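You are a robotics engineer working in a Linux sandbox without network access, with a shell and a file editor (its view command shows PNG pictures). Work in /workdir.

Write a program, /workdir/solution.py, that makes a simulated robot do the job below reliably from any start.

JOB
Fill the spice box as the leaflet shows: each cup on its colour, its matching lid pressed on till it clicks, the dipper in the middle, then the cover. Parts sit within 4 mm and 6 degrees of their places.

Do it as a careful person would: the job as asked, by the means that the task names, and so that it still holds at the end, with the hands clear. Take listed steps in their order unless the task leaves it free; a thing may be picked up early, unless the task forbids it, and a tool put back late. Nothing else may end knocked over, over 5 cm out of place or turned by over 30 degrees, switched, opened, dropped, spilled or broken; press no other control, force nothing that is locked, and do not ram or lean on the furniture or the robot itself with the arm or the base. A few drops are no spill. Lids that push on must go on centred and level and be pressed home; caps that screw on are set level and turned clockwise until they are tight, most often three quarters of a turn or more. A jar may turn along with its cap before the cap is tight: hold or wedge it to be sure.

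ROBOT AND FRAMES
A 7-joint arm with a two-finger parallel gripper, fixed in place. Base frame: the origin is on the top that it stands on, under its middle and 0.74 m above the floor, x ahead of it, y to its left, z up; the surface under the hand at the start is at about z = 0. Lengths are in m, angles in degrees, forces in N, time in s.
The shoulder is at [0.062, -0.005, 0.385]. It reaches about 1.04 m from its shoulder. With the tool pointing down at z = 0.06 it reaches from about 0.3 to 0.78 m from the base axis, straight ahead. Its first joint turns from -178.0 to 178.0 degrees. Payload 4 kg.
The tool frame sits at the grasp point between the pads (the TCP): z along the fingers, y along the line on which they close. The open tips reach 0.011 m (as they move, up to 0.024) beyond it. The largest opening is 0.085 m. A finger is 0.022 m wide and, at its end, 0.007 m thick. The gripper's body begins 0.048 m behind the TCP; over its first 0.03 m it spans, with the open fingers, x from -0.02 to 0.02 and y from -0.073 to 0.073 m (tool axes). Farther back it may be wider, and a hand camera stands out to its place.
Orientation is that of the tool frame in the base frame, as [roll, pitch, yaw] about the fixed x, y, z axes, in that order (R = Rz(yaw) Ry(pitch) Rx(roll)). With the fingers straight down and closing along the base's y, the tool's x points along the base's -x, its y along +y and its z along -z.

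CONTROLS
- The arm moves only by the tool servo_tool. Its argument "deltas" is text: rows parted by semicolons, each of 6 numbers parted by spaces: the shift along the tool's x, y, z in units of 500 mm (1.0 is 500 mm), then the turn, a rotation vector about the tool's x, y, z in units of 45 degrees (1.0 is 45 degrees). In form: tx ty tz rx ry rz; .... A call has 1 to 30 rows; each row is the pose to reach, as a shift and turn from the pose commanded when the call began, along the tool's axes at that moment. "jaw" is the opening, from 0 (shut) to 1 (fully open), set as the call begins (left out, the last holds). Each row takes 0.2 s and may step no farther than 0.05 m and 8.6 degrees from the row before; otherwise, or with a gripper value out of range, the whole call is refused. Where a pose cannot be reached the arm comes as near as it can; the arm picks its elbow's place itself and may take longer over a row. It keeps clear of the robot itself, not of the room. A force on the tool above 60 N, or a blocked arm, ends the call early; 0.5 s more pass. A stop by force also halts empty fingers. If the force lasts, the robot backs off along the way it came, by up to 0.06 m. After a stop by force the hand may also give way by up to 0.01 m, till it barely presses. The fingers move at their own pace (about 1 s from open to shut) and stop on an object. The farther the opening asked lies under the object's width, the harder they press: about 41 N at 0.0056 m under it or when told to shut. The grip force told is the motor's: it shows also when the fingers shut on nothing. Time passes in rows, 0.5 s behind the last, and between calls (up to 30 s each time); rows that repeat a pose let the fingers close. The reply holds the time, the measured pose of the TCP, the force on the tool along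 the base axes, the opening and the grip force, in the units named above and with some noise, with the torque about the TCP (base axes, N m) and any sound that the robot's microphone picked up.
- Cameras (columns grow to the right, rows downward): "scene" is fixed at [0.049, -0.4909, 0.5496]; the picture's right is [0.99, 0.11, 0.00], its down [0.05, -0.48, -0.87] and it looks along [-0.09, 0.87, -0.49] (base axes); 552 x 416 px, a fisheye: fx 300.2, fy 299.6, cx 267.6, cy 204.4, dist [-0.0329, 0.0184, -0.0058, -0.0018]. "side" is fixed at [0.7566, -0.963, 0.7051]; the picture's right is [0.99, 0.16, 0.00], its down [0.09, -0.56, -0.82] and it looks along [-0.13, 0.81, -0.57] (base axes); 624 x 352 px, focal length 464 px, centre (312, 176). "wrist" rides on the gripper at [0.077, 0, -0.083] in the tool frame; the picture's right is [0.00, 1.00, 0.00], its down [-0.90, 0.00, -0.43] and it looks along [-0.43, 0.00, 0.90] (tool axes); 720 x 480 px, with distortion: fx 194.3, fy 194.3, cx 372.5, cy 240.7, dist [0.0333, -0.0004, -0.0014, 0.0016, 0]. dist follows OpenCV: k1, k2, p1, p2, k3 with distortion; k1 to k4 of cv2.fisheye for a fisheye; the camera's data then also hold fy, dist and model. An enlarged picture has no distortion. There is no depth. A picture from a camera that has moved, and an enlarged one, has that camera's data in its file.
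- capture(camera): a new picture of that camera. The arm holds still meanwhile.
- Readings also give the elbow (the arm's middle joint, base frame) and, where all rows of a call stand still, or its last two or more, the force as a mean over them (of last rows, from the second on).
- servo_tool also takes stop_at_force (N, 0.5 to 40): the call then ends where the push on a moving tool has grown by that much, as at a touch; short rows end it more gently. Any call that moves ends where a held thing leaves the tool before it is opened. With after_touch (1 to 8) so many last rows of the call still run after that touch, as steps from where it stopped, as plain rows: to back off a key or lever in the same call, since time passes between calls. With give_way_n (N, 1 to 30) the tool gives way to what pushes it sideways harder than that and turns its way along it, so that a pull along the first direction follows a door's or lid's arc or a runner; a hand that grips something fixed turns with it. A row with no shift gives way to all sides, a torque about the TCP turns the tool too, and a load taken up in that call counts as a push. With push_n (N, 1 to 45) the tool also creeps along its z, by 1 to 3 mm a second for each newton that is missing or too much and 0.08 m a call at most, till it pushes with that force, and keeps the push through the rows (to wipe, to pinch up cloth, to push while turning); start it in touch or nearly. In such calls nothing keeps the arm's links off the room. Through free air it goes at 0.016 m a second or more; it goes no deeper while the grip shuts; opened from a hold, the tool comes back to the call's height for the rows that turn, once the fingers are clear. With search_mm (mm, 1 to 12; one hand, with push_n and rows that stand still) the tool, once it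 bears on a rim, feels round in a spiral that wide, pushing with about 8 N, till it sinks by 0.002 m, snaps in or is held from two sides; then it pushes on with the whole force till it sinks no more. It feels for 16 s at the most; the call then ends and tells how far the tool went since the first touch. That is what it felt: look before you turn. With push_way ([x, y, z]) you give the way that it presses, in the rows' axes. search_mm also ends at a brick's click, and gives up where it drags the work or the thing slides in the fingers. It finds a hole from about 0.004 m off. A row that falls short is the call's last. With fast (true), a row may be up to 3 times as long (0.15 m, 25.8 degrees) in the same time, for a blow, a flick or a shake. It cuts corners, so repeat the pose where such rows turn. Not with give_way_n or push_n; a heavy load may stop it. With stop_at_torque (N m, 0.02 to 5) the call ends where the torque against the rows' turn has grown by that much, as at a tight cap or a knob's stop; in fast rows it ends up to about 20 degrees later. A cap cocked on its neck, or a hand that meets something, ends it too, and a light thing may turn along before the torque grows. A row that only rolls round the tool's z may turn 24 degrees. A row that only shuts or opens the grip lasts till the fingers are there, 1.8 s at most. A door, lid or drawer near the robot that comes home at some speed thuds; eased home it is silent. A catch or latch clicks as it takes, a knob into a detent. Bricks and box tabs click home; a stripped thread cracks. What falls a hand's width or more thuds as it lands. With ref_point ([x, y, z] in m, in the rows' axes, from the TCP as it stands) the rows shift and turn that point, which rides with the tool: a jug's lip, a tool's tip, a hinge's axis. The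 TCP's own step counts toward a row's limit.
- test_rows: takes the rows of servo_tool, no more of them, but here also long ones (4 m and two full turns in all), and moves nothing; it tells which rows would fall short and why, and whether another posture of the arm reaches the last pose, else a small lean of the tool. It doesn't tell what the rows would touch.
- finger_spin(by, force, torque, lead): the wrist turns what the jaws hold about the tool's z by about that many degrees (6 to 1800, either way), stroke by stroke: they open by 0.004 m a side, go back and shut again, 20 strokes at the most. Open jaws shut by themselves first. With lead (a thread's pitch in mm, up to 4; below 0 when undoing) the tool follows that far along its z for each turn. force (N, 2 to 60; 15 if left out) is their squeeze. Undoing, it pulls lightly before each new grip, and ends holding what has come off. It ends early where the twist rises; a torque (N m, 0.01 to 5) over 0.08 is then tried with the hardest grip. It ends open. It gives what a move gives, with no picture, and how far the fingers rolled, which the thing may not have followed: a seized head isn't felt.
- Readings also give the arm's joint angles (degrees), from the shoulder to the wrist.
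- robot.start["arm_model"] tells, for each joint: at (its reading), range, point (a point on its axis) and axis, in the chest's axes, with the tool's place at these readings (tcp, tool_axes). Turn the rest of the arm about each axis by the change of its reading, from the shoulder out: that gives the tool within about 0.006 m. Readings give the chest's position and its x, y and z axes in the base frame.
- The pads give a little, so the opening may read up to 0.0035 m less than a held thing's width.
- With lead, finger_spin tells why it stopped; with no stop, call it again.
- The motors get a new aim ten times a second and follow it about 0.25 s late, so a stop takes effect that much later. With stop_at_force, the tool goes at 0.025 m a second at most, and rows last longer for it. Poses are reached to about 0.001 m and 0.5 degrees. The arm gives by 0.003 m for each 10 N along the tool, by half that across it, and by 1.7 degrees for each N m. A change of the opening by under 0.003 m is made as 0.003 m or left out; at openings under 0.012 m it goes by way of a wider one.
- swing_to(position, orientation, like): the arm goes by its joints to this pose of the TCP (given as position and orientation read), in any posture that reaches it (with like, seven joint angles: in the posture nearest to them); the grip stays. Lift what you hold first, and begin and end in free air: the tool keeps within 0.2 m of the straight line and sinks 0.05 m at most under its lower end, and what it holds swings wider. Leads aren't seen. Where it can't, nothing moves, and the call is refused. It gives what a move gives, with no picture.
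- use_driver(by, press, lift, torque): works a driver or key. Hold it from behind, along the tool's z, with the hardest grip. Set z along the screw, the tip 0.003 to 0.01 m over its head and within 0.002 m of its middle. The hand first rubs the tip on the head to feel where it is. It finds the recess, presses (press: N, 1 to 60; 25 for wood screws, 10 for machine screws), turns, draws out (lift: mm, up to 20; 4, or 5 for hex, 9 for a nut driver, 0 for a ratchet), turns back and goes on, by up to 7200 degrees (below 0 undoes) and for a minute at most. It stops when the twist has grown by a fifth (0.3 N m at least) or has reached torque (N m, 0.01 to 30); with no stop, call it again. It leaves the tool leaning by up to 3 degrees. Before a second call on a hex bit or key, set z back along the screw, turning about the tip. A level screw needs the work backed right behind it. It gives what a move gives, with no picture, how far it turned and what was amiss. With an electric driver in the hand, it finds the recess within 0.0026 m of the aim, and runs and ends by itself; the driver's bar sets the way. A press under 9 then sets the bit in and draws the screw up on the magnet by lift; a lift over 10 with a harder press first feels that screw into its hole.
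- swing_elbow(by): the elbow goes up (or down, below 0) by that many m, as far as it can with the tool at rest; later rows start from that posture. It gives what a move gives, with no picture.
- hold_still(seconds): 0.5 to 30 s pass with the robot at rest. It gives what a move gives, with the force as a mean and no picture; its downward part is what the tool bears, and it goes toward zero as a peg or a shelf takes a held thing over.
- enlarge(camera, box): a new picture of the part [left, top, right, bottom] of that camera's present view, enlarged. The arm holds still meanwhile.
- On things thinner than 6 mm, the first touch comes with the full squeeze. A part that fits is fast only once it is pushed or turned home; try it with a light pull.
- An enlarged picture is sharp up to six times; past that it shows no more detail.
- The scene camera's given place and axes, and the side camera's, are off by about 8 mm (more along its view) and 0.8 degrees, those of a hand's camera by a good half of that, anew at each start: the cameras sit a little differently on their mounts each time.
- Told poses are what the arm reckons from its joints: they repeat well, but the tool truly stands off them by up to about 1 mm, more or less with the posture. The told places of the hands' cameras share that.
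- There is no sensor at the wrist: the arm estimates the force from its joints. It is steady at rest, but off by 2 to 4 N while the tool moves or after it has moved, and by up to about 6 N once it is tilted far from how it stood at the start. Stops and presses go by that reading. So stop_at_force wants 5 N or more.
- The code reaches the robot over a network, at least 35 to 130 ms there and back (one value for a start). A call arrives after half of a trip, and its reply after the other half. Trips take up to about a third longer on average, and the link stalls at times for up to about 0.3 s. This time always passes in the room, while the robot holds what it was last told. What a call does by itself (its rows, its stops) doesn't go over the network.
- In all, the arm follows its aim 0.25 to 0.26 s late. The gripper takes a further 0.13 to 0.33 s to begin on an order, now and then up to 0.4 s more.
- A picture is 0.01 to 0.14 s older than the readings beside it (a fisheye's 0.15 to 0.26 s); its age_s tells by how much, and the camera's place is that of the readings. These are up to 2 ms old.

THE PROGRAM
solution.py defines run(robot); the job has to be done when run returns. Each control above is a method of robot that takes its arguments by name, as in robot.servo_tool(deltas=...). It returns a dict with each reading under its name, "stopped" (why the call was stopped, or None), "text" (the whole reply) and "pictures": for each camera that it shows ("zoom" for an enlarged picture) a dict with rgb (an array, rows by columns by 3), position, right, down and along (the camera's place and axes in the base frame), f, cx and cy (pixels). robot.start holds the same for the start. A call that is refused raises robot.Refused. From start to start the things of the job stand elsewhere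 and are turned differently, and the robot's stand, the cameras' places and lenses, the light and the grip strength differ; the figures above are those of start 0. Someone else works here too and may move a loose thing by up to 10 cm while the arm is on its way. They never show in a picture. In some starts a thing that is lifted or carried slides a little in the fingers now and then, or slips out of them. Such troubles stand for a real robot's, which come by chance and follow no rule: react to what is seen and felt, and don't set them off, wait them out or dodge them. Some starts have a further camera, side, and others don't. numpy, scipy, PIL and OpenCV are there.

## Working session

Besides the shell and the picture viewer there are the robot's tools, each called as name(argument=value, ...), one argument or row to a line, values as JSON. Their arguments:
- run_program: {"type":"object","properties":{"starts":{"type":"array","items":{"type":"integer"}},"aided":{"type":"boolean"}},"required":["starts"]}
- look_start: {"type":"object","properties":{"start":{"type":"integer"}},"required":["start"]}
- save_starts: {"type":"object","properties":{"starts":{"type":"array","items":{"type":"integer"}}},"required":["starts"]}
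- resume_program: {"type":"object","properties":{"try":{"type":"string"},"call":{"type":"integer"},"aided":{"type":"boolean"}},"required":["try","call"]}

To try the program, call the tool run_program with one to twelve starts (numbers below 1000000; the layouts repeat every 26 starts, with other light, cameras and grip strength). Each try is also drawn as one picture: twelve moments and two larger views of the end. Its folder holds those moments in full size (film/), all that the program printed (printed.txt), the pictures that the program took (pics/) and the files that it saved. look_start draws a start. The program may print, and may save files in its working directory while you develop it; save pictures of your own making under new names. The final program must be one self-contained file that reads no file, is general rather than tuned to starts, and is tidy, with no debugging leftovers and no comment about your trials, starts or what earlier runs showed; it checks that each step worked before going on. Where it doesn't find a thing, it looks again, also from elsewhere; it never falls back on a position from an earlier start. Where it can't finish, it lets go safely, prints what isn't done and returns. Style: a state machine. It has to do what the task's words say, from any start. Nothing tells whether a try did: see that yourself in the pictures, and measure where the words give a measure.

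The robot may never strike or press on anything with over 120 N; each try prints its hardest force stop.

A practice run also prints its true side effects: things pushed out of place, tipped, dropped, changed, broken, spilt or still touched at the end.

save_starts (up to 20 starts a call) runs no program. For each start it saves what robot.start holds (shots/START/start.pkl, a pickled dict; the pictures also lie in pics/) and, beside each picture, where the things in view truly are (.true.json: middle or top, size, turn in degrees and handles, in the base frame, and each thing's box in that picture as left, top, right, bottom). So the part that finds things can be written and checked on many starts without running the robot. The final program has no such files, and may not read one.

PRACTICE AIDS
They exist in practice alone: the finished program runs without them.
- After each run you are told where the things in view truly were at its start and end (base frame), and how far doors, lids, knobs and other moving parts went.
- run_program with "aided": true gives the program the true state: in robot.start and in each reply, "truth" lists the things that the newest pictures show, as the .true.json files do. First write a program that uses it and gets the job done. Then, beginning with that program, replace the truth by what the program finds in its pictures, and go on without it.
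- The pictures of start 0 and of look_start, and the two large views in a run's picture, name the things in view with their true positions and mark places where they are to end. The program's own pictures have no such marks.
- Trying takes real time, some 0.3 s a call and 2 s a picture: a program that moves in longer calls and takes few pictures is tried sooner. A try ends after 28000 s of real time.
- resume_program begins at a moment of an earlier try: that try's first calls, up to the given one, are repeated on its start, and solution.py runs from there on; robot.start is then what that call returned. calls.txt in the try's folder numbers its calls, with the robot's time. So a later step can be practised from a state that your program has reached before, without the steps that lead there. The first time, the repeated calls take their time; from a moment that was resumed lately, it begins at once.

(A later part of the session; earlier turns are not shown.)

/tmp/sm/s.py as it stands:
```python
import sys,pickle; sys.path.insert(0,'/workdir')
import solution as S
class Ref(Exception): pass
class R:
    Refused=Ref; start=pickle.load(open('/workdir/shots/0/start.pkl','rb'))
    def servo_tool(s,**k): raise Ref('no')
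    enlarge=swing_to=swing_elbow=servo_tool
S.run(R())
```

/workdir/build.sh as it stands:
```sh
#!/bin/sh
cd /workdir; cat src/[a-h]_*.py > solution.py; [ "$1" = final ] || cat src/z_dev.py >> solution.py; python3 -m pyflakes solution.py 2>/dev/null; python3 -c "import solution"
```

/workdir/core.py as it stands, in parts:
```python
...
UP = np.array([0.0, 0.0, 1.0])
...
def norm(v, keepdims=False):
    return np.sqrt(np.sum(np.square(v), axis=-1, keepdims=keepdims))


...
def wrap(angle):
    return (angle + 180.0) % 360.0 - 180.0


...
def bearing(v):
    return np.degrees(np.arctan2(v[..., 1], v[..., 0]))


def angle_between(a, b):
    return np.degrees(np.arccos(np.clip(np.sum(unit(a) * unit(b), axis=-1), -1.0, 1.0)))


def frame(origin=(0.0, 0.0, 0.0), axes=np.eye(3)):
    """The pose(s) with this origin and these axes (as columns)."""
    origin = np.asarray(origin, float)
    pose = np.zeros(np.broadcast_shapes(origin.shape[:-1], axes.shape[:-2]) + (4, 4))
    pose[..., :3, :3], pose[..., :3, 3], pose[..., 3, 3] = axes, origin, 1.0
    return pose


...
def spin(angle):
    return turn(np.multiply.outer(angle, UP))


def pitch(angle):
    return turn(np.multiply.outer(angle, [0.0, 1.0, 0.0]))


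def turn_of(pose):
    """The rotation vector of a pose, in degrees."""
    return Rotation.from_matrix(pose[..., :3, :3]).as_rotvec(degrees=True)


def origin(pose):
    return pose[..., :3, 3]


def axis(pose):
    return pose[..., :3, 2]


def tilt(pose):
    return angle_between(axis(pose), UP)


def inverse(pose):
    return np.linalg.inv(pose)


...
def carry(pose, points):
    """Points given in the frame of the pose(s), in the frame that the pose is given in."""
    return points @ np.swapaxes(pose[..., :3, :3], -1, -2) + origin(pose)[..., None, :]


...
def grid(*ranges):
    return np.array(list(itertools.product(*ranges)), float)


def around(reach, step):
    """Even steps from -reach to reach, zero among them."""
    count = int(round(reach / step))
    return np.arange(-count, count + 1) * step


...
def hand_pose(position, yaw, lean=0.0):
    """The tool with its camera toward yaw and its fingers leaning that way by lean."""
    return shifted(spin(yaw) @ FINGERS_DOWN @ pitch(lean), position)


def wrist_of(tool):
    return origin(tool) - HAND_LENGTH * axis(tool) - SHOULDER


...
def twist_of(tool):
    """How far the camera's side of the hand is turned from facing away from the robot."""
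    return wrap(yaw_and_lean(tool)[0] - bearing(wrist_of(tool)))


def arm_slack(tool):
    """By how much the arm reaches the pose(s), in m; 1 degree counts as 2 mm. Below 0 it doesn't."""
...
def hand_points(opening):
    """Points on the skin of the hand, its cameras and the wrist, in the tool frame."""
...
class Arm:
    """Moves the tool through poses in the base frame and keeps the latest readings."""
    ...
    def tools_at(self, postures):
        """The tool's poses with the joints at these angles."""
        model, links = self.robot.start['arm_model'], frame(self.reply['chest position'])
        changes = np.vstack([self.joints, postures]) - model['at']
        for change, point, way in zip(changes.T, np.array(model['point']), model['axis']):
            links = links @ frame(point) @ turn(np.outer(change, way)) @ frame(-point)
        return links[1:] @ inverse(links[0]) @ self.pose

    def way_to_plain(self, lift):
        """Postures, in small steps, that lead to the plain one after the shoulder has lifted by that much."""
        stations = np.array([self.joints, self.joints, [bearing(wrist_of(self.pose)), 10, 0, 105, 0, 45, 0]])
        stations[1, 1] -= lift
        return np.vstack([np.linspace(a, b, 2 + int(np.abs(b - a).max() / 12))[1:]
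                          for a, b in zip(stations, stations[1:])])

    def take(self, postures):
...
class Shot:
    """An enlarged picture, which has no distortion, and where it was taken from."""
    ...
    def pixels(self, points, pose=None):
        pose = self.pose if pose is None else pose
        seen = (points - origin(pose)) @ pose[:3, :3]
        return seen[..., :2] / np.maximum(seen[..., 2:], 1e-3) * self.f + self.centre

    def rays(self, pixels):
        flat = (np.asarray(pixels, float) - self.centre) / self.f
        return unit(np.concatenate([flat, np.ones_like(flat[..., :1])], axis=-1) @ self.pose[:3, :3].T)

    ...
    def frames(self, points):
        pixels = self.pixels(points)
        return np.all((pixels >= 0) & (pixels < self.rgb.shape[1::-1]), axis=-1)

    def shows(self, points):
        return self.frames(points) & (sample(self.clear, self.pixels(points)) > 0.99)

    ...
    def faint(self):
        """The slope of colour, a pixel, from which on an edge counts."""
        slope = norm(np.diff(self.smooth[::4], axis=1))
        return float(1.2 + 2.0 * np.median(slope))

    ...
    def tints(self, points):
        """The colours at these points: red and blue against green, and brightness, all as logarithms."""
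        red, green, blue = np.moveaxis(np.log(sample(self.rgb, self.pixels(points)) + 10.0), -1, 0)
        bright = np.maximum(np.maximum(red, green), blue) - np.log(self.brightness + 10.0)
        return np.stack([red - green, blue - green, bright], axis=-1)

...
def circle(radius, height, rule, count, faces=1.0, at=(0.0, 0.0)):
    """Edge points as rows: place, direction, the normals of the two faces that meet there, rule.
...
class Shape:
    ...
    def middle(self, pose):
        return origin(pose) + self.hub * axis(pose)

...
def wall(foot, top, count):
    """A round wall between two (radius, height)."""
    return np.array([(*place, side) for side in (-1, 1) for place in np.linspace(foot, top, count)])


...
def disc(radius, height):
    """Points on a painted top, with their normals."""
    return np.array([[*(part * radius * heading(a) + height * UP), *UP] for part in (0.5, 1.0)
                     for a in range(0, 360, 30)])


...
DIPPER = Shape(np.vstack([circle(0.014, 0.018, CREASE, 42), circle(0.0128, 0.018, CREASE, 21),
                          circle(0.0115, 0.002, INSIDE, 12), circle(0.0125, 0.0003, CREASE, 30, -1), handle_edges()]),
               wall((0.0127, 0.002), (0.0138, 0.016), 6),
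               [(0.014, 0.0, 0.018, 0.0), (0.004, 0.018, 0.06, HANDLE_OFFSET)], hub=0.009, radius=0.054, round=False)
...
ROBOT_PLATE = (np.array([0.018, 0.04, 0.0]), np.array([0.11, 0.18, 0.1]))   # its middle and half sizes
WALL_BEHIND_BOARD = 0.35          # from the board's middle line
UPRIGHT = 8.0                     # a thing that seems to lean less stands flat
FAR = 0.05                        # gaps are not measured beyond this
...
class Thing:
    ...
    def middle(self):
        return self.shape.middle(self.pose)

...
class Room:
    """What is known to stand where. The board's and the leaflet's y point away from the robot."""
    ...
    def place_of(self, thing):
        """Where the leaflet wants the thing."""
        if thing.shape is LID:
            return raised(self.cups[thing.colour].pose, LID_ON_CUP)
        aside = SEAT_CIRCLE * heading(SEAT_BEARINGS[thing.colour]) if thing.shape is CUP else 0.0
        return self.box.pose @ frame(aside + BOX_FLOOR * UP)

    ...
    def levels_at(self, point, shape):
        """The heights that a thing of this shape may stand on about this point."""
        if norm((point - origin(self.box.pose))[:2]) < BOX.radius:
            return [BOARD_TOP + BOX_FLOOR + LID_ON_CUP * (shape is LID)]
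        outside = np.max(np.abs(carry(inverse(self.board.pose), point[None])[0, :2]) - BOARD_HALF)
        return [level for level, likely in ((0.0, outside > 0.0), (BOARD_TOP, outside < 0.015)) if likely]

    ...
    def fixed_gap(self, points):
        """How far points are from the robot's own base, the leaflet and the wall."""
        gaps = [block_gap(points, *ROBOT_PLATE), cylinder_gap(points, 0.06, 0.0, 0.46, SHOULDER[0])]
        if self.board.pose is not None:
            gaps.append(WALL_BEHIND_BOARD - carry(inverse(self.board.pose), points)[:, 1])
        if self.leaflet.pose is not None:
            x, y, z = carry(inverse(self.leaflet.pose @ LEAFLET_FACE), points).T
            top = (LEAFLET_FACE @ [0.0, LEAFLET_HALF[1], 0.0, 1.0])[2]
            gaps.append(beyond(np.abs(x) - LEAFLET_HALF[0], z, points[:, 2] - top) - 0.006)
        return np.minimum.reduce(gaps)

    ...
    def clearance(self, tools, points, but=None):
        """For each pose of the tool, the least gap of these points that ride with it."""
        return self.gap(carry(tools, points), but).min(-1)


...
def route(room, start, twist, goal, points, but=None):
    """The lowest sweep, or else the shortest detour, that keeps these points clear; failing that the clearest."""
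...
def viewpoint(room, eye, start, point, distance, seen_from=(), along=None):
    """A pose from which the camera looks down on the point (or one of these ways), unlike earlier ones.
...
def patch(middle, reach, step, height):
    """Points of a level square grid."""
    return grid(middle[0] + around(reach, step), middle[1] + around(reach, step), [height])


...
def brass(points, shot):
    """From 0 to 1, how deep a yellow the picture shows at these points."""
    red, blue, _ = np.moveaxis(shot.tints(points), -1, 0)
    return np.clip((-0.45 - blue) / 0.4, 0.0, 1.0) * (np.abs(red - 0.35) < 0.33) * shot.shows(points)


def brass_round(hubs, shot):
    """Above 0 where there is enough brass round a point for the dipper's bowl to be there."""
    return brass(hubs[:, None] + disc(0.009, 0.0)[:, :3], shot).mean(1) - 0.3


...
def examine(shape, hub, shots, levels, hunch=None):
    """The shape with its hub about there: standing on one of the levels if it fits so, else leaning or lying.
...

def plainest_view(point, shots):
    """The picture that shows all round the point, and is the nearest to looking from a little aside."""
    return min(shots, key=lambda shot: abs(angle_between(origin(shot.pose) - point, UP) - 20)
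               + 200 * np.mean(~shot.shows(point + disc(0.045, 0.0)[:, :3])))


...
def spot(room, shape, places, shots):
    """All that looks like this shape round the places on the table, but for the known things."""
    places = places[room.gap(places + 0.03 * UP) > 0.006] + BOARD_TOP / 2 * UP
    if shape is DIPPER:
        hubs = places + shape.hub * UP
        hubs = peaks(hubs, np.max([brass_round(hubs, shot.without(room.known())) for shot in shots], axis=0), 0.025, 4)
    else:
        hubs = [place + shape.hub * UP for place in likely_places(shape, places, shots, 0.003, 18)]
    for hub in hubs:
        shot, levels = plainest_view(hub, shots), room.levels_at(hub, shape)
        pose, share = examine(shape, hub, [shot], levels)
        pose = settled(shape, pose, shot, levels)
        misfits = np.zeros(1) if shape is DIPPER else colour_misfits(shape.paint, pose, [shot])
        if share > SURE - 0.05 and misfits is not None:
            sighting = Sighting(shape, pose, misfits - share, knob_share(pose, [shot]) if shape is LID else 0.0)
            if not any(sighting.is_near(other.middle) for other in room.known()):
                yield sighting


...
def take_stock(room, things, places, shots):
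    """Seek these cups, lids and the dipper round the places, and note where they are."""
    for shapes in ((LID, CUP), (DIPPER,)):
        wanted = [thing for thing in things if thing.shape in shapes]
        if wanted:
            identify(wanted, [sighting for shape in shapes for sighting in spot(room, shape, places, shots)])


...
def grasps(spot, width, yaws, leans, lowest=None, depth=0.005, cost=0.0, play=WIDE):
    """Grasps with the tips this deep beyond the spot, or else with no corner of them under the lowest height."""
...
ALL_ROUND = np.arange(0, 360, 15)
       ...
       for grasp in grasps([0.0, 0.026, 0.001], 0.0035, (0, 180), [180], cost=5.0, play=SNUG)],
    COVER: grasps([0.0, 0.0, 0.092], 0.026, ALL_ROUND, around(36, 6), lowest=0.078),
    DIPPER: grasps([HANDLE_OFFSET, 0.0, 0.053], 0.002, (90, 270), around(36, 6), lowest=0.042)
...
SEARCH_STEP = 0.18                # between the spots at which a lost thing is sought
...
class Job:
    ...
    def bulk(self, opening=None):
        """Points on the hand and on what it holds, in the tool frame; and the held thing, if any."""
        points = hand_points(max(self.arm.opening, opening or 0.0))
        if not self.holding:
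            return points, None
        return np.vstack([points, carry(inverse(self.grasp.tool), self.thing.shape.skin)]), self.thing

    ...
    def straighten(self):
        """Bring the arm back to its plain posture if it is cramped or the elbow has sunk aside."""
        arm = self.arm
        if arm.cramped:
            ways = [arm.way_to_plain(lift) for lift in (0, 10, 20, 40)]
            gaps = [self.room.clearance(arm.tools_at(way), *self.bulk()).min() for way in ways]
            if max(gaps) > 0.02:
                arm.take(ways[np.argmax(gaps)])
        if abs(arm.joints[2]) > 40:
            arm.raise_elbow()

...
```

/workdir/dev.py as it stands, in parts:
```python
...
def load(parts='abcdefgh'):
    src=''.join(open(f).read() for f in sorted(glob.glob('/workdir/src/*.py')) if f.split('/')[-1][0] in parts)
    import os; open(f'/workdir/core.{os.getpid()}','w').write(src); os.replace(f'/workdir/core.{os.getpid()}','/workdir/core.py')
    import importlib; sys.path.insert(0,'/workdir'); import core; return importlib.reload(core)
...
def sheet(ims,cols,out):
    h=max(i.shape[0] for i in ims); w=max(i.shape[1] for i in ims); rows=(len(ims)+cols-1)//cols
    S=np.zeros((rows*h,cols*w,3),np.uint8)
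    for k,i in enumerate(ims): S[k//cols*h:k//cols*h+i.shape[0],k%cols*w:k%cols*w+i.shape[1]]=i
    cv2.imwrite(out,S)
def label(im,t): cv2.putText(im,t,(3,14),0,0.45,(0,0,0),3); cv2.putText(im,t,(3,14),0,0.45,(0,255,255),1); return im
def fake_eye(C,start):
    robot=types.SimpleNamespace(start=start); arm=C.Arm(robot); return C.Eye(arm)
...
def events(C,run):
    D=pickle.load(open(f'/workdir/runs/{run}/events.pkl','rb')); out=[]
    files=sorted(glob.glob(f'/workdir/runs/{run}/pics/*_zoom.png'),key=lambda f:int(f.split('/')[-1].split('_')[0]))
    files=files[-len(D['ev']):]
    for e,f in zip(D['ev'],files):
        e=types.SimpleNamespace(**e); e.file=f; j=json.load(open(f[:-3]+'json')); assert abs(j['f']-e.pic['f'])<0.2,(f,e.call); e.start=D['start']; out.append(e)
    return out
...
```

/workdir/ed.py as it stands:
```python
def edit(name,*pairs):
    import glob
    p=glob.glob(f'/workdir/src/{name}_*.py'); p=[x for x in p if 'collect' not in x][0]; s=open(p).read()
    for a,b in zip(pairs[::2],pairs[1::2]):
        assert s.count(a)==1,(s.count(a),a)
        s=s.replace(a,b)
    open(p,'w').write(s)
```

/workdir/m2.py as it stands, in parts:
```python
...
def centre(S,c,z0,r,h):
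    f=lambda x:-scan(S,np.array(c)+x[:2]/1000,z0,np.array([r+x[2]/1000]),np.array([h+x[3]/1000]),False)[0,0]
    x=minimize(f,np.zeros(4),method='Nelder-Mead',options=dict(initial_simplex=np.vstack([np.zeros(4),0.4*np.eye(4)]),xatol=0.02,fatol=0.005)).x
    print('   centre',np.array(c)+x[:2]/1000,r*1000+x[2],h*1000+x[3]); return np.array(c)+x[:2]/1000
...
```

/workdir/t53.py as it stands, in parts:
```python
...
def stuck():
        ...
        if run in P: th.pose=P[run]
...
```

```bash
cd /workdir; cat >> rp.py <<'E'
def cached(C,s):
    R={**pickle.load(open('/workdir/rep0.pkl','rb')),**pickle.load(open('/workdir/rep1.pkl','rb'))}[s]; run=R['run']
    cam=lambda j:C.frame(j['position'],C.Rotation.from_matrix(np.column_stack([j[k] for k in('right','down','along')])).as_matrix())
    eye=fake_eye(C,pickle.load(open('/workdir/runs/024_start45/events.pkl','rb'))['start']); eye.mount=R['mount']; eye.calibrated=True
    S=[]
    for f in sorted(glob.glob(f'/workdir/runs/{run}/pics/*_zoom.png')):
        j=json.load(open(f[:-3]+'json')); x=C.Shot(eye,dict(j,rgb=cv2.imread(f)[...,::-1].copy()),cam(j)@C.inverse(eye.told_mount),0.085); x.name=f[-12:-9]; S.append(x)
    room=C.Room()
    for t in (room.box,room.cover,room.board,room.leaflet): t.pose=R['poses'][t.name]
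    k=8 if s==1014 else 4
    return eye,room,S[:k],S[k+6:],np.array(R['dip'])/1000
E
cat > t75.py <<'E'
from rp import *
C=load(); half=int(sys.argv[1]); np.set_printoptions(precision=2,suppress=True,linewidth=220)
for s in range(1013+half,1037,2):
    eye,room,W,S,dip=cached(C,s); places=C.carry(room.board.pose,C.grid(C.around(0.66,0.004),C.around(0.3,0.004),[0.0]))
    hubs=C.patch(dip,0.04,0.004,0.015); hub=hubs[np.max([C.brass_round(hubs,x) for x in S[:4]],0).argmax()]
    line=f'{s} z{dip[2]*1000:.0f}'
    for x in sorted([x for x in S[:4] if x.shows(hub[None])[0]],key=lambda x:abs(C.angle_between(C.origin(x.pose)-hub,C.UP)-20)+200*np.mean(~x.shows(hub+C.disc(0.045,0.0)[:,:3]))):
        p,sh=C.examine(C.DIPPER,hub,[x],room.levels_at(hub,C.DIPPER)); t=x.tints(C.DIPPER.middle(p)+C.disc(0.009,0.0)[:,:3])
        line+=' | %s a%.0f t%.0f %.2f red %.2f(%.2f) blue %.2f'%(x.name,C.angle_between(C.origin(x.pose)-hub,C.UP),C.tilt(p),sh,np.median(t[:,0]),np.percentile(t[:,0],85),np.median(t[:,1]))
    sh=C.carry(room.board.pose,C.patch([0.43,0.27],0.03,0.01,0.04)); T=np.vstack([x.tints(sh)[x.shows(sh)] for x in W])
    print(line,' || shirt',np.percentile(T[:,0],[10,50]) if len(T) else '',np.median(T[:,1]).round(2) if len(T) else '',flush=True)
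E
export OMP_NUM_THREADS=1; (timeout 570 python3 t75.py 0 > o1.txt 2>&1 & timeout 570 python3 t75.py 1 > o2.txt 2>&1; wait); sort o1.txt o2.txt
```

```text
1013 z15 | 039 a22 t87 0.45 red 0.18(0.21) blue -0.88 | 041 a5 t86 0.54 red 0.19(0.24) blue -0.88  || shirt [0.57 0.61] -0.72
1014 z30 | 049 a23 t0 0.47 red 0.17(0.19) blue -0.79 | 051 a16 t0 0.55 red 0.22(0.32) blue -1.14  || shirt [0.49 0.54] -0.62
1015 z30 | 039 a11 t0 0.45 red 0.23(0.24) blue -0.83 | 037 a30 t0 0.47 red 0.19(0.30) blue -0.88  || shirt [0.58 0.61] -0.7
1016 z30 | 035 a17 t2 0.49 red 0.23(0.26) blue -0.82 | 037 a20 t0 0.47 red 0.30(0.33) blue -1.33  || shirt [0.55 0.57] -0.7
1017 z42 | 039 a16 t0 0.43 red 0.17(0.19) blue -0.72 | 041 a11 t0 0.50 red 0.18(0.23) blue -0.75 | 036 a34 t22 0.41 red 0.14(0.32) blue -0.63  || shirt [0.54 0.57] -0.68
1018 z42 | 035 a17 t0 0.51 red 0.20(0.22) blue -0.74 | 037 a9 t0 0.43 red 0.26(0.30) blue -0.96  || shirt [0.57 0.59] -0.68
1019 z42 | 036 a18 t0 0.40 red 0.12(0.19) blue -0.63 | 038 a10 t0 0.53 red 0.22(0.26) blue -0.85 | 033 a30 t0 0.38 red 0.25(0.33) blue -1.02  || shirt [0.54 0.56] -0.67
1020 z14 | 039 a17 t88 0.63 red 0.07(0.11) blue -0.65 | 037 a12 t88 0.57 red 0.08(0.12) blue -0.80  || shirt [0.29 0.44] -0.5
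1021 z42 | 037 a21 t0 0.54 red 0.28(0.35) blue -0.93 | 040 a5 t0 0.45 red 0.23(0.26) blue -0.80  || shirt [0.58 0.63] -0.73
1022 z42 | 037 a19 t0 0.45 red 0.22(0.25) blue -0.88 | 039 a12 t0 0.45 red 0.24(0.26) blue -0.78 | 035 a33 t0 0.35 red 0.30(0.38) blue -1.25  || shirt [0.54 0.6 ] -0.75
1023 z42 | 041 a6 t0 0.42 red 0.26(0.29) blue -1.02 | 039 a26 t0 0.38 red 0.24(0.32) blue -0.96  || shirt [0.59 0.61] -0.72
1024 z15 | 038 a23 t86 0.47 red 0.11(0.17) blue -0.76 | 040 a6 t87 0.56 red 0.11(0.17) blue -0.80  || shirt [0.52 0.57] -0.64
1025 z42 | 039 a20 t0 0.51 red 0.22(0.24) blue -0.85 | 037 a10 t0 0.45 red 0.03(0.18) blue -0.43  || shirt [0.53 0.55] -0.64
1026 z42 | 036 a17 t0 0.48 red 0.20(0.21) blue -0.85 | 038 a6 t0 0.42 red 0.26(0.27) blue -0.92  || shirt [0.56 0.58] -0.73
1027 z30 | 039 a16 t0 0.49 red 0.37(0.39) blue -1.14 | 037 a12 t0 0.45 red 0.33(0.34) blue -0.91  || shirt [0.66 0.69] -0.74
1028 z30 | 042 a13 t0 0.51 red 0.24(0.25) blue -0.96 | 039 a12 t0 0.55 red 0.21(0.22) blue -0.87  || shirt [0.52 0.59] -0.68
1029 z8 | 038 a22 t113 0.65 red 0.23(0.28) blue -1.06 | 040 a7 t111 0.44 red 0.19(0.24) blue -1.02  || shirt [0.56 0.61] -0.72
1030 z30 | 036 a21 t0 0.34 red 0.16(0.19) blue -0.74 | 039 a5 t0 0.44 red 0.20(0.21) blue -0.89  || shirt [0.5  0.53] -0.6
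1031 z42 | 038 a13 t0 0.51 red 0.22(0.24) blue -0.79 | 036 a12 t0 0.51 red 0.21(0.21) blue -0.74  || shirt [0.55 0.58] -0.66
1032 z15 | 036 a18 t88 0.44 red 0.16(0.21) blue -0.79 | 038 a14 t86 0.60 red 0.16(0.19) blue -0.85  || shirt [0.55 0.58] -0.7
1033 z42 | 038 a18 t0 0.55 red 0.13(0.38) blue -0.57 | 040 a15 t0 0.54 red 0.29(0.31) blue -0.84 | 035 a26 t0 0.61 red 0.27(0.32) blue -0.88  || shirt [0.6  0.63] -0.7
1034 z30 | 037 a21 t0 0.47 red 0.25(0.34) blue -0.98 | 039 a3 t0 0.51 red 0.29(0.31) blue -1.00  || shirt [0.62 0.64] -0.8
1035 z14 | 038 a15 t90 0.55 red 0.18(0.22) blue -0.76 | 036 a14 t85 0.61 red 0.18(0.22) blue -0.85  || shirt [0.59 0.62] -0.71
1036 z30 | 037 a18 t0 0.41 red 0.28(0.30) blue -1.12 | 035 a12 t0 0.49 red 0.24(0.25) blue -0.88  || shirt [0.55 0.59] -0.73
```

```bash
cd /workdir; cat > solution.py <<'E'
import pickle
def run(robot):
    s=dict(robot.start); s.pop('pictures',None)
    print(s['text']); pickle.dump(s,open('stuck.pkl','wb'))
E
cat > t76.py <<'E'
from rp import *
C=load(); np.set_printoptions(precision=1,suppress=True,linewidth=220)
eye,room,W,S,dip=cached(C,1030)
s=[x for x in S if x.name=='056'][0]; k=s.rgb.shape[1]/480,s.rgb.shape[0]/400
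for px in ((660-480,948-800),(959-480,848-800),(610-480,802-800)):
    r=s.rays(np.array(px)*k); o=C.origin(s.pose); print(C.carry(C.inverse(room.board.pose),(o+r*(0.07-o[2])/r[2])[None])*1000)
E
python3 t76.py
```

```text
[[284.8 177.8  70. ]]
[[520.6 173.2  70. ]]
[[275.6 262.   70. ]]
```

resume_program(
  try="036_start1030",
  call=227,
)

```text
start 1030: the program ran to its end; ended at 593 s after 0 calls; force stops 0; side effects: wash basin is still touched; child tee is still touched; picture: runs/037_start1030/film.png
truly, at the start (base frame, m): spice box middle [0.349, -0.067, 0.024], turned 57.0 degrees; chilli cup middle [0.826, 0.148, 0.021], turned 102.0 degrees; turmeric cup middle [0.527, 0.068, 0.033], turned -51.0 degrees; pepper cup middle [0.564, 0.006, 0.033], turned 45.0 degrees; cardamom cup middle [0.802, 0.243, 0.021], turned 112.0 degrees; salt cup middle [0.625, 0.068, 0.033], turned 45.0 degrees; brass dipper middle [0.711, 0.329, 0.03], turned -11.0 degrees; spice box cover middle [0.175, -0.293, 0.062], turned 128.0 degrees; red knobbed lid middle [0.495, 0.198, 0.025], turned 45.0 degrees; yellow knobbed lid middle [0.622, 0.194, 0.025], turned 45.0 degrees; black knobbed lid middle [0.638, 0.3, 0.025], turned -141.0 degrees; green knobbed lid middle [0.56, 0.133, 0.025], turned 45.0 degrees; white knobbed lid middle [0.433, 0.136, 0.025], turned 45.0 degrees; pale work board middle [0.41, -0.017, 0.006], turned -135.0 degrees; spice box leaflet middle [0.643, -0.17, 0.133], turned -135.0 degrees
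truly, at the end (base frame, m): spice box middle [0.35, -0.067, 0.024], turned 57.0 degrees; chilli cup middle [0.298, -0.032, 0.045], turned -11.0 degrees; turmeric cup middle [0.366, -0.007, 0.045], turned -88.0 degrees; pepper cup middle [0.413, -0.064, 0.045], turned 29.0 degrees; cardamom cup middle [0.373, -0.125, 0.045], turned 107.0 degrees; salt cup middle [0.301, -0.107, 0.045], turned -18.0 degrees; brass dipper middle [0.711, 0.329, 0.03], turned -11.0 degrees; spice box cover middle [0.175, -0.293, 0.062], turned 128.0 degrees; red knobbed lid middle [0.298, -0.032, 0.072], turned 11.0 degrees; yellow knobbed lid middle [0.366, -0.007, 0.072], turned 26.0 degrees; black knobbed lid middle [0.413, -0.064, 0.072], turned -174.0 degrees; green knobbed lid middle [0.373, -0.125, 0.072], turned 9.0 degrees; white knobbed lid middle [0.301, -0.107, 0.072], turned -5.0 degrees; orange t-shirt middle [0.287, -0.517, 0.036], its own corners (two of the hem, then the upper outer ends) [[0.348, -0.568, 0.005], [0.289, -0.524, 0.005], [0.317, -0.412, 0.005], [0.275, -0.611, 0.005]], the middle of its top edge [0.24, -0.443, 0.009], 20% lying open; laundry tub middle [0.295, -0.512, 0.035], turned -133.0 degrees; shallow tiffin tin middle [-0.064, -0.533, 0.023], turned 45.0 degrees
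truly, parts that move: door lever turns from 0 (shut) to 40 (open) degrees: -0 at the start, -0 to -0 on the way, -0 at the end
clock: 593.4
position: [0.2018, -0.486, 0.0845]
orientation: [-171.9, -57.0, 39.2]
force: [3.3, 1.3, 20.6]
torque: [0.7, 0.1, 0.03]
opening: 0.0203
grasp_force: 0.3
joint angles: [-87.8, 85.2, 16.7, 38.4, 132.8, -109.3, -33.1]
elbow: [0.07, -0.419, 0.4192]
joints allow a turn about the tool's z of: [150.0, -220.0]
chest position: [-0.0001, 0.0001, 0.3848]
chest axes: [[1.0, 0.0, 0.0001], [0.0, 1.0, -0.0003], [-0.0001, 0.0003, 1.0]]
```

```bash
cd /workdir; cat > t77.py <<'E'
from rp import *
C=load(); np.set_printoptions(precision=1,suppress=True,linewidth=220)
eye,room,W,S,dip=cached(C,1030)
for t in room.cups+room.lids: t.pose=room.place_of(t); t.placed=True
room.dipper.pose=C.frame([0.304,-0.4,0.018])@C.spin(4)@C.pitch(104)
s=pickle.load(open('runs/037_start1030/stuck.pkl','rb')); ref=pickle.load(open('runs/024_start45/events.pkl','rb'))['start']
s.setdefault('arm_model',ref['arm_model'])
arm=C.Arm(types.SimpleNamespace(start=s)); pts=C.hand_points(0.085)
print('twist',C.twist_of(arm.aim),arm.twist,'lean',C.angle_between(C.axis(arm.aim),-C.UP),'slack',C.arm_slack(arm.aim)*1000,'clear',room.clearance(arm.aim,pts)*1000,'cramped',arm.cramped)
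for lift in (0,10,20,40):
    w=arm.way_to_plain(lift); print(lift,room.clearance(arm.tools_at(w),C.hand_points(0.02))*1000)
v=C.viewpoint(room,eye,arm.aim,room.dipper.middle,0.2); print(C.origin(v)*1000,C.twist_of(v))
for g in (v,C.hand_pose([0.45,0,0.25],0,0)):
    try: p=C.route(room,arm.aim,arm.twist,g,pts); print(len(p),room.clearance(p,pts).min())
    except C.Trouble as e: print(e)
E
python3 t77.py
```

```text
twist 136.12486589091463 -223.87513410908537 lean 57.37042783412866 slack 13.835838687504861 clear 39.1413841836581 cramped True
0 [  50.    41.3  -20.6  -80.1 -113.5 -117.2  -92.5  -51.6    4.9   50.    50.    50.    50.    50. ]
10 [  50.    19.4  -40.6  -91.4 -116.5 -114.9  -88.6  -46.8    9.3   50.    50.    50.    50.    50. ]
20 [  50.    50.    10.2  -49.7  -93.  -111.  -105.6  -79.6  -38.    16.4   50.    50.    50.    50.    50. ]
40 [ 50.   50.   50.   50.   16.8 -34.7 -66.7 -76.7 -67.2 -45.9  -9.   38.4  50.   50.   50.   50.   50. ]
[ 291.1 -379.2  122. ] 15.588856867298801
40 0.021442071730534654
there is no clear way
```

```bash
cd /workdir; cat > t78.py <<'E'
from rp import *
C=load()
ims=[]
for s in (1026,1024,1013,1022,1029,1035):
    eye,room,W,S,dip=cached(C,s); run=glob.glob(f'runs/03[56]_start{s}')[0]
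    j=json.load(open(run+'/pics/000_scene.json')); im=cv2.imread(run+'/pics/000_scene.png')
    R=np.array([j[k] for k in('right','down','along')]); K=np.array([[j['f'],0,j['cx']],[0,j.get('fy',j['f']),j['cy']],[0,0,1]])
    def line(a,b,col):
        p=(C.carry(room.board.pose,np.linspace(a,b,40))-j['position'])@R.T; p=p[p[:,2]>0.05]
        if not len(p): return
        d=np.array(j.get('dist',[0,0,0,0]),float)
        q=(cv2.fisheye.projectPoints(p[None],np.zeros(3),np.zeros(3),K,d[:4]) if 'fish' in str(j.get('model')) else cv2.projectPoints(p,np.zeros(3),np.zeros(3),K,d))[0].reshape(-1,2)
        for x,y in q: 
            if abs(x)+abs(y)<5000: cv2.circle(im,(int(x),int(y)),1,col,-1)
    def box(lo,hi,col):
        for k in range(3):
            for u in (0,1):
                for v in (0,1):
                    a=np.array(lo,float); o=[i for i in range(3) if i!=k]
                    a[o[0]]=(lo,hi)[u][o[0]]; a[o[1]]=(lo,hi)[v][o[1]]; b=a.copy(); b[k]=hi[k]; line(a,b,col)
    y,z=float(sys.argv[1]),float(sys.argv[2])
    box([-0.4,y,z],[0.6,0.36,z+0.03],(0,0,255)); box([0.27,0.165,0],[0.6,0.36,0.072],(0,255,255))
    ims.append(label(cv2.resize(im,(640,480)),str(s)))
sheet(ims,3,'v/a.png')
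E
python3 t78.py 0.15 0.72
```

```text
(no output)
```

View /workdir/v/a.png

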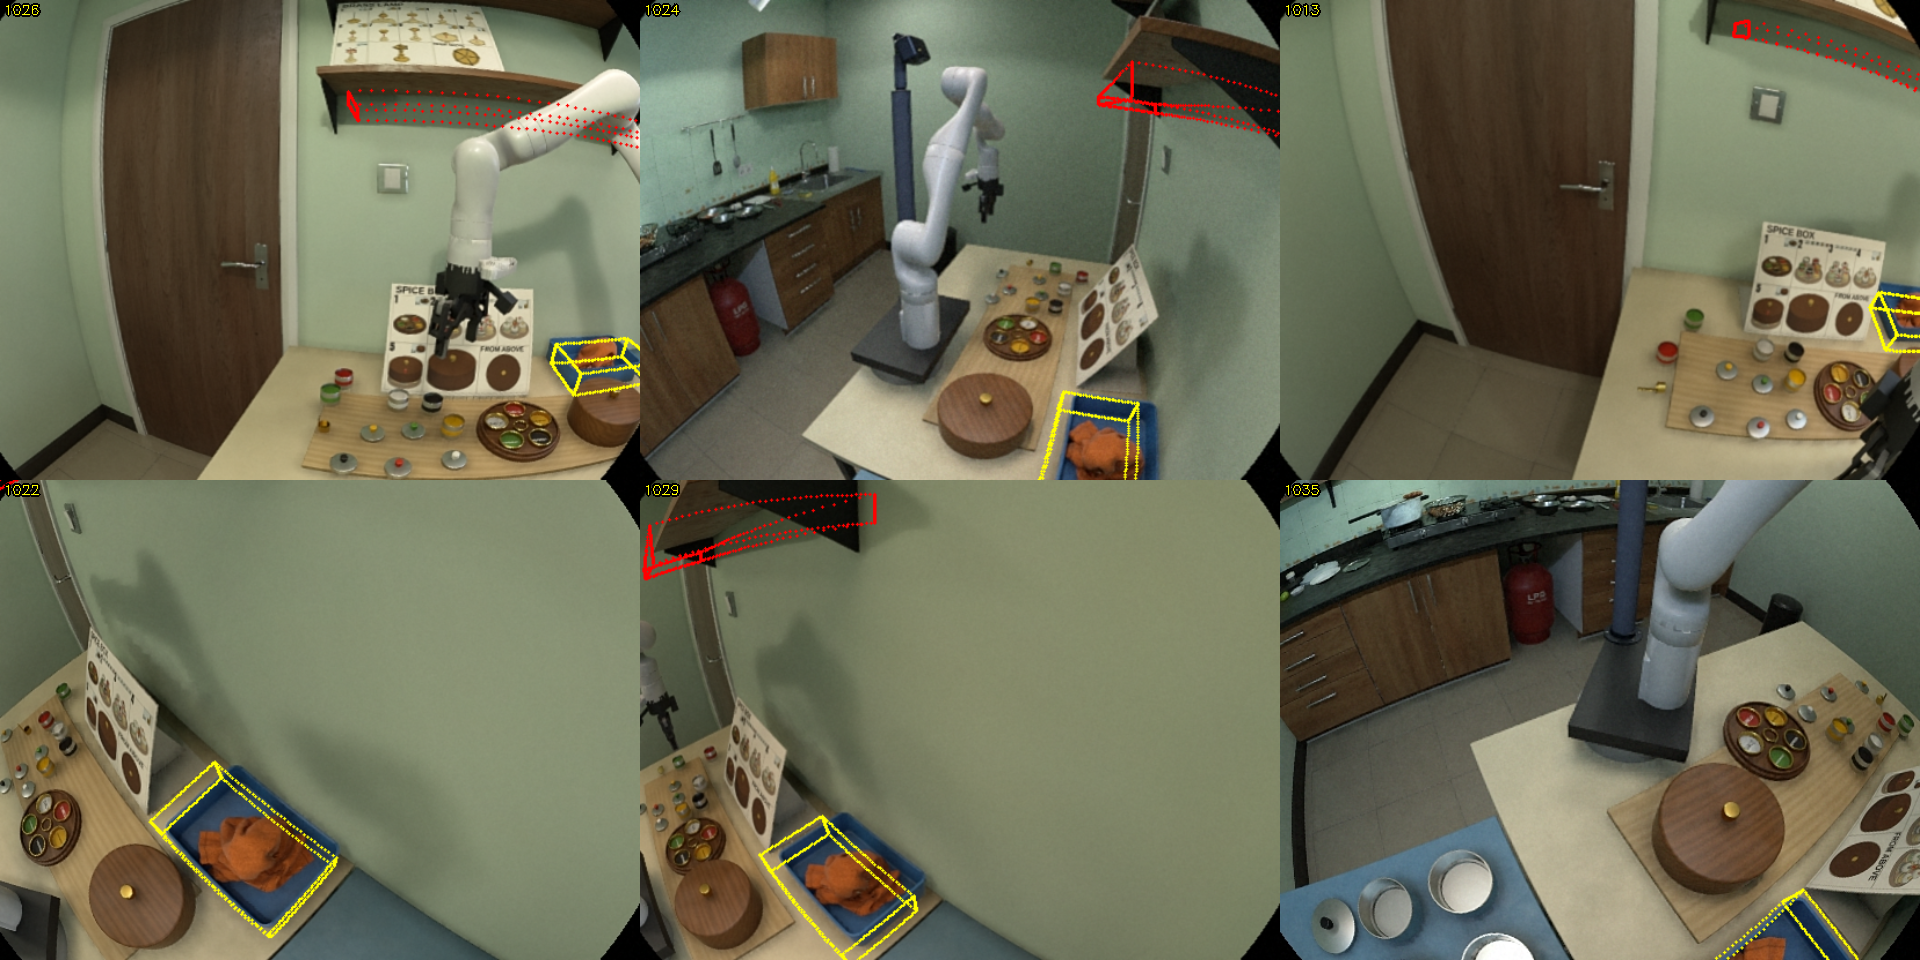

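```bash
cd /workdir; grep -n WALL_BEHIND src/*.py; python3 - <<'E'
from ed import edit
edit('e','''WALL_BEHIND_BOARD = 0.35          # from the board's middle line
''','''FURNITURE = np.array([[(-2.0, 0.35, -1.0), (2.0, 2.0, 2.0)],        # by two corners, in the board's frame: the wall,
                      [(-2.0, 0.15, 0.7), (2.0, 2.0, 2.0)],         # the shelves on it,
                      [(0.27, 0.16, -1.0), (2.0, 2.0, 0.075)],      # the tub beside the leaflet,
                      [(0.61, -2.0, -1.0), (2.0, 2.0, 0.08)]])      # and the next table with its tins
''','''        """How far points are from the robot's own base, the leaflet and the wall."""
''','''        """How far points are from the robot's own base, the furniture and the leaflet."""
''','''            gaps.append(WALL_BEHIND_BOARD - carry(inverse(self.board.pose), points)[:, 1])
''','''            local = carry(inverse(self.board.pose), points).T.copy()
            gaps += [np.maximum(low - local, local - high).max(0) for low, high in FURNITURE[..., None]]
''')
edit('f','''    """From 0 to 1, how deep a yellow the picture shows at these points."""
    red, blue, _ = np.moveaxis(shot.tints(points), -1, 0)
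    return np.clip((-0.45 - blue) / 0.4, 0.0, 1.0) * (np.abs(red - 0.35) < 0.33) * shot.shows(points)
''','''    """From 0 to 1, how deep a yellow the picture shows at these points; orange is none."""
    red, blue, _ = np.moveaxis(shot.tints(points), -1, 0)
    return np.clip((-0.45 - blue) / 0.4, 0.0, 1.0) * (red > 0.02) * (red < -0.62 * blue) * shot.shows(points)
''','''def plainest_view(point, shots):
    """The picture that shows all round the point, and is the nearest to looking from a little aside."""
    return min(shots, key=lambda shot: abs(angle_between(origin(shot.pose) - point, UP) - 20)
               + 200 * np.mean(~shot.shows(point + disc(0.045, 0.0)[:, :3])))
''','''def plainest_views(point, shots):
    """The pictures that show the point; first those that show all round it and look from a little aside."""
    return sorted((shot for shot in shots if shot.frames(point)),
                  key=lambda shot: abs(angle_between(origin(shot.pose) - point, UP) - 20)
                  + 200 * np.mean(~shot.shows(point + disc(0.045, 0.0)[:, :3])))
''','''    """All that looks like this shape round the places on the table, but for the known things."""
''','''    """All that looks like this shape round the places on the table, but for the known things.

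    The more pictures it has taken, the more of them are tried on each spot; for the dipper, small and shiny, more yet.
    """
''','''    for hub in hubs:
        shot, levels = plainest_view(hub, shots), room.levels_at(hub, shape)
        pose, share''','''    count = len(shots) // 3 + (shape is DIPPER)
    for hub, shot in [(hub, shot) for hub in hubs for shot in plainest_views(hub, shots)[:count]]:
        levels = room.levels_at(hub, shape)
        pose, share''')
edit('g','COVER: grasps([0.0, 0.0, 0.092], 0.026, ALL_ROUND, around(36, 6), lowest=0.078),','COVER: grasps([0.0, 0.0, 0.092], 0.026, ALL_ROUND, around(54, 6), lowest=0.078),')
edit('b','''    def way_to_plain(self, lift):
        """Postures, in small steps, that lead to the plain one after the shoulder has lifted by that much."""
        stations = np.array([self.joints, self.joints, [bearing(wrist_of(self.pose)), 10, 0, 105, 0, 45, 0]])
        stations[1, 1] -= lift
        return np.vstack([np.linspace(a, b, 2 + int(np.abs(b - a).max() / 12))[1:]
                          for a, b in zip(stations, stations[1:])])
''','''    def ways_to_plain(self):
        """Series of postures, in small steps, that lead to the plain one; the most direct first.

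        On the others the shoulder lifts, or the arm folds before the wrist turns, or it swings aside as well.
        """
        for aside, fold, lift in grid((0, 40, -40, 80, -80), (0.0, 0.5, 1.0), (0, 10, 20, 40)):
            plain = np.array([np.clip(bearing(wrist_of(self.pose)) + aside, -150, 150), 10, 0, 105, 0, 45, 0])
            between = self.joints + fold * (plain - self.joints) * (np.arange(7) < 4)
            between[1] -= lift * (1 - fold)
            yield np.vstack([np.linspace(a, b, 2 + int(np.abs(b - a).max() / 12))[1:]
                             for a, b in ((self.joints, between), (between, plain))])
''')
edit('h','''            ways = [arm.way_to_plain(lift) for lift in (0, 10, 20, 40)]
''','''            ways = list(arm.ways_to_plain())
''')
E
sed -i 's/^for lift in (0,10,20,40):/t0=time.time(); ways=list(arm.ways_to_plain()); g=[room.clearance(arm.tools_at(w),C.hand_points(0.02)).min() for w in ways]; print(np.array(g)*1000,time.time()-t0)\nfor w in [ways[np.argmax(g)]]:/; s/    w=arm.way_to_plain(lift); print(lift,/    print(w.round()[::3],/' t77.py; python3 t77.py
```

```text
src/e_room.py:6:WALL_BEHIND_BOARD = 0.35          # from the board's middle line
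src/e_room.py:114:            gaps.append(WALL_BEHIND_BOARD - carry(inverse(self.board.pose), points)[:, 1])
twist 136.12486589091463 -223.87513410908537 lean 57.37042783412866 slack 13.835838687504861 clear -9.28946393180391 cramped True
[-117.2 -116.5 -111.  -104.3  -51.9  -45.7  -38.   -73.8  -33.4  -33.4  -33.4  -33.4 -229.4 -222.7 -209.2 -163.6 -174.2 -166.5 -157.2 -133.8  -72.   -72.   -72.   -72.   -15.9  -24.3  -24.6  -66.5   50.    47.9   30.3
   19.    50.    50.    50.    50.  -281.6 -275.6 -261.9 -211.9 -133.2 -126.5 -118.6  -99.7  -20.6  -20.6  -20.6  -20.6  -14.2    9.8    8.8  -45.    50.    50.    50.    50.    50.    50.    50.    50. ] 0.33385252952575684
[[ -93.   76.   15.   47.  133. -109.  -33.]
 [-110.   48.    8.   72.  133. -109.  -33.]
 [-115.   39.    6.   79.  102.  -74.  -25.]
 [-120.   30.    4.   87.   72.  -38.  -18.]
 [-126.   22.    3.   95.   41.   -2.  -10.]
 [-131.   13.    1.  102.   10.   33.   -3.]] [50. 50. 50. 50. 50. 50. 50. 50. 50. 50. 50. 50. 50. 50. 50. 50. 50.]
[ 291.1 -379.2  122. ] 15.588856867298801
42 -0.0020687481798778995
there is no clear way
```

```bash
cd /workdir; python3 - <<'E'
from ed import edit
edit('h','''            gaps = [self.room.clearance(arm.tools_at(way), *self.bulk()).min() for way in ways]
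''','''            gaps = [min(*self.room.clearance(arm.tools_at(way), *self.bulk()), 0.03) for way in ways]
''')
E
cat > t79.py <<'E'
from rp import *
C=load(); half=int(sys.argv[1]); np.set_printoptions(precision=2,suppress=True,linewidth=220)
for s in range(1013+half,1037,2):
    eye,room,W,S,dip=cached(C,s); places=C.carry(room.board.pose,C.grid(C.around(0.66,0.004),C.around(0.3,0.004),[0.0]))
    t0=time.time(); C.take_stock(room,[t for t in room.parts if t.pose is None],places,S[:4]); d=room.dipper
    line=f'{s} {time.time()-t0:.0f}s missing {[t.name for t in room.parts if t.pose is None]}'
    if d.pose is not None:
        line+=' err %.0f t%.0f'%(C.norm(centre(C,d)-dip)*1000,C.tilt(d.pose))
        for what,pose,shots in (('start',d.pose,S[4:]),('box',room.place_of(d),S[-7:])):
            hub=C.DIPPER.middle(pose)[None]
            line+=' '+what+' '+' '.join('%s:%.2f'%(x.name,C.brass_round(hub,x)[0]+0.3) for x in shots if x.shows(hub)[0] and C.norm(x.pixels(hub)[0]-np.array(x.rgb.shape[1::-1])/2)<0.2*x.rgb.shape[0])
    print(line,flush=True)
    if s==1030:
        d.pose=None; print([(C.origin(x.pose)*1000,x.doubts) for x in C.spot(room,C.DIPPER,places,S[:11])])
        x=S[-1]; p=C.patch([0.3,-0.42],0.03,0.003,0.02); print('shirt',C.brass(p,x).mean(),C.brass(p,S[9]).mean())
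E
export OMP_NUM_THREADS=1; (timeout 570 python3 t79.py 0 > o1.txt 2>&1 & timeout 570 python3 t79.py 1 > o2.txt 2>&1; wait); sort o1.txt o2.txt
```

```text
1013 31s missing [] err 4 t85 start 241:0.70 244:0.80 box 288:0.00 297:0.99 300:1.00 309:0.00 317:0.00
1014 26s missing [] err 2 t0 start 228:0.76 231:0.80 box 238:0.00 246:0.86 249:0.96 259:0.25 267:0.00
1015 22s missing [] err 2 t0 start 261:1.00 263:1.00 box 272:0.00 279:1.00 281:0.20 290:0.00 297:0.00
1016 22s missing [] err 5 t2 start 262:1.00 264:1.00 box 272:0.68 273:0.65 279:0.84 281:0.85 290:0.01 297:0.00
1017 24s missing [] err 1 t0 start 225:0.99 228:0.93 box 234:0.00 242:0.72 244:0.88 255:0.00 263:0.00
1018 24s missing [] err 2 t0 start 220:0.92 224:0.57 box 285:0.14 286:0.14 292:0.78 295:1.00 304:0.00 312:0.00
1019 25s missing [] err 1 t0 start 227:1.00 229:1.00 237:0.00 240:0.00 box 300:0.00 307:0.72 309:0.78 318:0.00 325:0.02
1020 25s missing [] err 2 t87 start 245:0.68 247:0.78 box 301:0.00 308:0.84 310:0.81 320:0.00 327:0.00
1021 24s missing [] err 3 t3 start 223:1.00 225:0.80 box 233:0.00 240:0.82 242:0.95 252:0.00 260:0.00
1022 24s missing [] err 3 t4 start 224:0.86 226:1.00 box 233:0.00 240:0.86 243:1.00 253:0.01 260:0.00
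1023 24s missing [] err 1 t0 start 250:0.97 252:0.91 box 260:0.00 261:0.00 267:1.00 269:0.94 278:0.00 285:0.00
1024 25s missing [] err 3 t88 start 244:0.71 246:0.86 box 311:0.00 312:0.00 319:0.72 321:0.69 329:0.00 337:0.00
1025 28s missing [] err 1 t0 start 224:1.00 226:1.00 box 234:0.00 241:0.79 245:0.92 253:0.00 261:0.00
1026 31s missing [] err 2 t0 start  box 119:0.00
1027 30s missing [] err 2 t0 start 252:1.00 254:1.00 box 261:0.00 270:0.91 272:0.98 281:0.00 288:0.00
1028 25s missing [] err 1 t0 start 242:1.00 244:1.00 box 253:0.00 260:0.86 262:1.00 272:0.00 279:0.00
1029 26s missing [] err 1 t113 start 214:0.95 216:0.79 box 334:0.00 335:0.00 341:0.91 343:0.95 352:0.00 359:0.00
1030 24s missing [] err 2 t0 start  box 249:0.00
1031 24s missing [] err 1 t0 start 228:0.99 230:0.77 box 237:0.00 244:1.00 248:0.98 258:0.00 265:0.00
1032 25s missing [] err 3 t88 start 225:0.80 228:0.90 box 269:0.00 276:1.00 281:0.84 290:0.00 298:0.00
1033 26s missing [] err 1 t0 start 223:1.00 225:0.77 box 233:0.00 234:0.00 240:0.87 244:0.82 253:0.00 260:0.00
1034 32s missing [] err 1 t0 start 234:1.00 236:1.00 box 244:0.00 245:0.00 251:1.00 254:0.99 265:0.00 273:0.00
1035 26s missing [] err 3 t85 start 218:0.93 220:0.94 box 274:0.00 281:0.99 285:0.98 293:0.00 301:0.00
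1036 31s missing [] err 2 t0 start 215:1.00 219:1.00 box 235:1.00 238:0.97 243:1.00 246:1.00 255:0.02 262:0.00
[(array([712.06, 329.77,   0.59]), array([-0.52])), (array([698.5 , 330.63,  24.13]), array([-0.42])), (array([712.46, 329.64,   0.  ]), array([-0.46]))]
shirt 0.0 0.0
```

```bash
cd /workdir; cat > t80.py <<'E'
from rp import *
C=load(); np.set_printoptions(precision=2,suppress=True,linewidth=220)
def old(points,shot):
    red,blue,_=np.moveaxis(shot.tints(points),-1,0)
    return np.clip((-0.45-blue)/0.4,0,1)*(np.abs(red-0.35)<0.33)*shot.shows(points)
rows=[]
for s in range(1013,1037):
    if s in(1026,1030): continue
    eye,room,W,S,dip=cached(C,s); p=room.place_of(room.dipper); hub=C.DIPPER.middle(p)
    for x in S[-4:-2]:
        bowl=hub+C.disc(0.009,0.0)[:,:3]; face=C.carry(p,C.grid([C.HANDLE_OFFSET],[-0.001,0.001],np.linspace(0.025,0.058,12)))
        rows.append([s,int(x.name),old(bowl,x).mean(),C.brass(bowl,x).mean(),old(face,x).mean(),C.brass(face,x).mean()])
r=np.array(rows); print(r[:,2:].mean(0)); print(r[np.argsort(r[:,3]-r[:,2])[:4]]); print(r[np.argsort(r[:,5]-r[:,4])[:4]])
import re
E=[]
for f in sorted(glob.glob('runs/0[12]*/log.txt')):
    if int(f[5:8])<16: continue
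    for m in re.finditer(r'dipper \[.*?\] t([\d.]+) y(\S+) ERR \[.*?\] t(\S+) y(\S+) goal \[.*?\] y(\S+)',open(f).read()):
        t,y,tt,ty,g=map(float,m.groups())
        if tt<3: E.append((C.wrap(y-ty),C.wrap(ty-g),C.wrap(y-g)))
E=np.array(E); print(len(E)); print('meas err',np.sort(E[:,0]).round(1)); print('true-goal',np.sort(E[:,1]).round(1)); print('meas-goal',np.sort(E[:,2]).round(1))
E
OMP_NUM_THREADS=1 python3 t80.py
```

```text
[0.58 0.58 0.7  0.69]
[[1034.    258.      0.65    0.5     0.94    0.9 ]
 [1023.    269.      0.98    0.94    0.94    0.94]
 [1033.    244.      0.85    0.82    0.98    0.98]
 [1013.    300.      1.      1.      0.97    0.97]]
[[1013.    303.      0.31    0.31    0.84    0.55]
 [1027.    272.      0.98    0.98    0.8     0.63]
 [1027.    274.      0.64    0.64    0.9     0.77]
 [1023.    272.      0.17    0.17    0.26    0.18]]
30
meas err [-1.7 -1.3 -1.3 -1.3 -1.1 -1.  -0.9 -0.8 -0.7 -0.6 -0.6 -0.5 -0.5 -0.4 -0.4 -0.4 -0.4 -0.2 -0.2  0.1  0.2  0.2  0.4  0.5  0.7  0.7  1.5  1.6  1.7  2.3]
true-goal [-4.1 -4.1 -3.9 -3.8 -3.4 -3.4 -2.9 -2.6 -1.2 -1.1 -1.1 -1.  -0.8 -0.5 -0.1 -0.1  0.   0.   0.4  0.6  0.8  1.   1.9  2.2  2.2  2.3  2.4  2.5  2.7  3.2]
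meas-goal [-4.3 -4.3 -4.1 -3.9 -3.6 -2.3 -2.2 -2.1 -2.1 -1.8 -1.6 -0.9 -0.9 -0.9 -0.7 -0.7 -0.5  0.1  0.4  0.4  0.5  1.4  1.5  1.7  1.8  1.8  1.8  2.1  3.5  3.6]
```

```bash
cd /workdir; python3 - <<'E'
from ed import edit
edit('e','norm(turn_of(miss))) < 4.5','norm(turn_of(miss))) < 4.0')
edit('h','patch(last, 0.6, SEARCH_STEP, 0.03)','patch(last, 0.9, SEARCH_STEP, 0.03)')
edit('f','''    The more pictures it has taken, the more of them are tried on each spot; for the dipper, small and shiny, more yet.
''','''    The more pictures there are, the more of them are tried on each spot; one more for the dipper, which is faint.
''')
E
./build.sh final; awk 'length>120' solution.py; (cd /tmp/sm && timeout 200 python3 s.py | tail -1); rm -rf src_038; cp -r src src_038
```

```text
Not done: yellow cup, red cup, white cup, green cup, black cup, yellow lid, red lid, white lid, green lid, black lid, dipper, cover.
```

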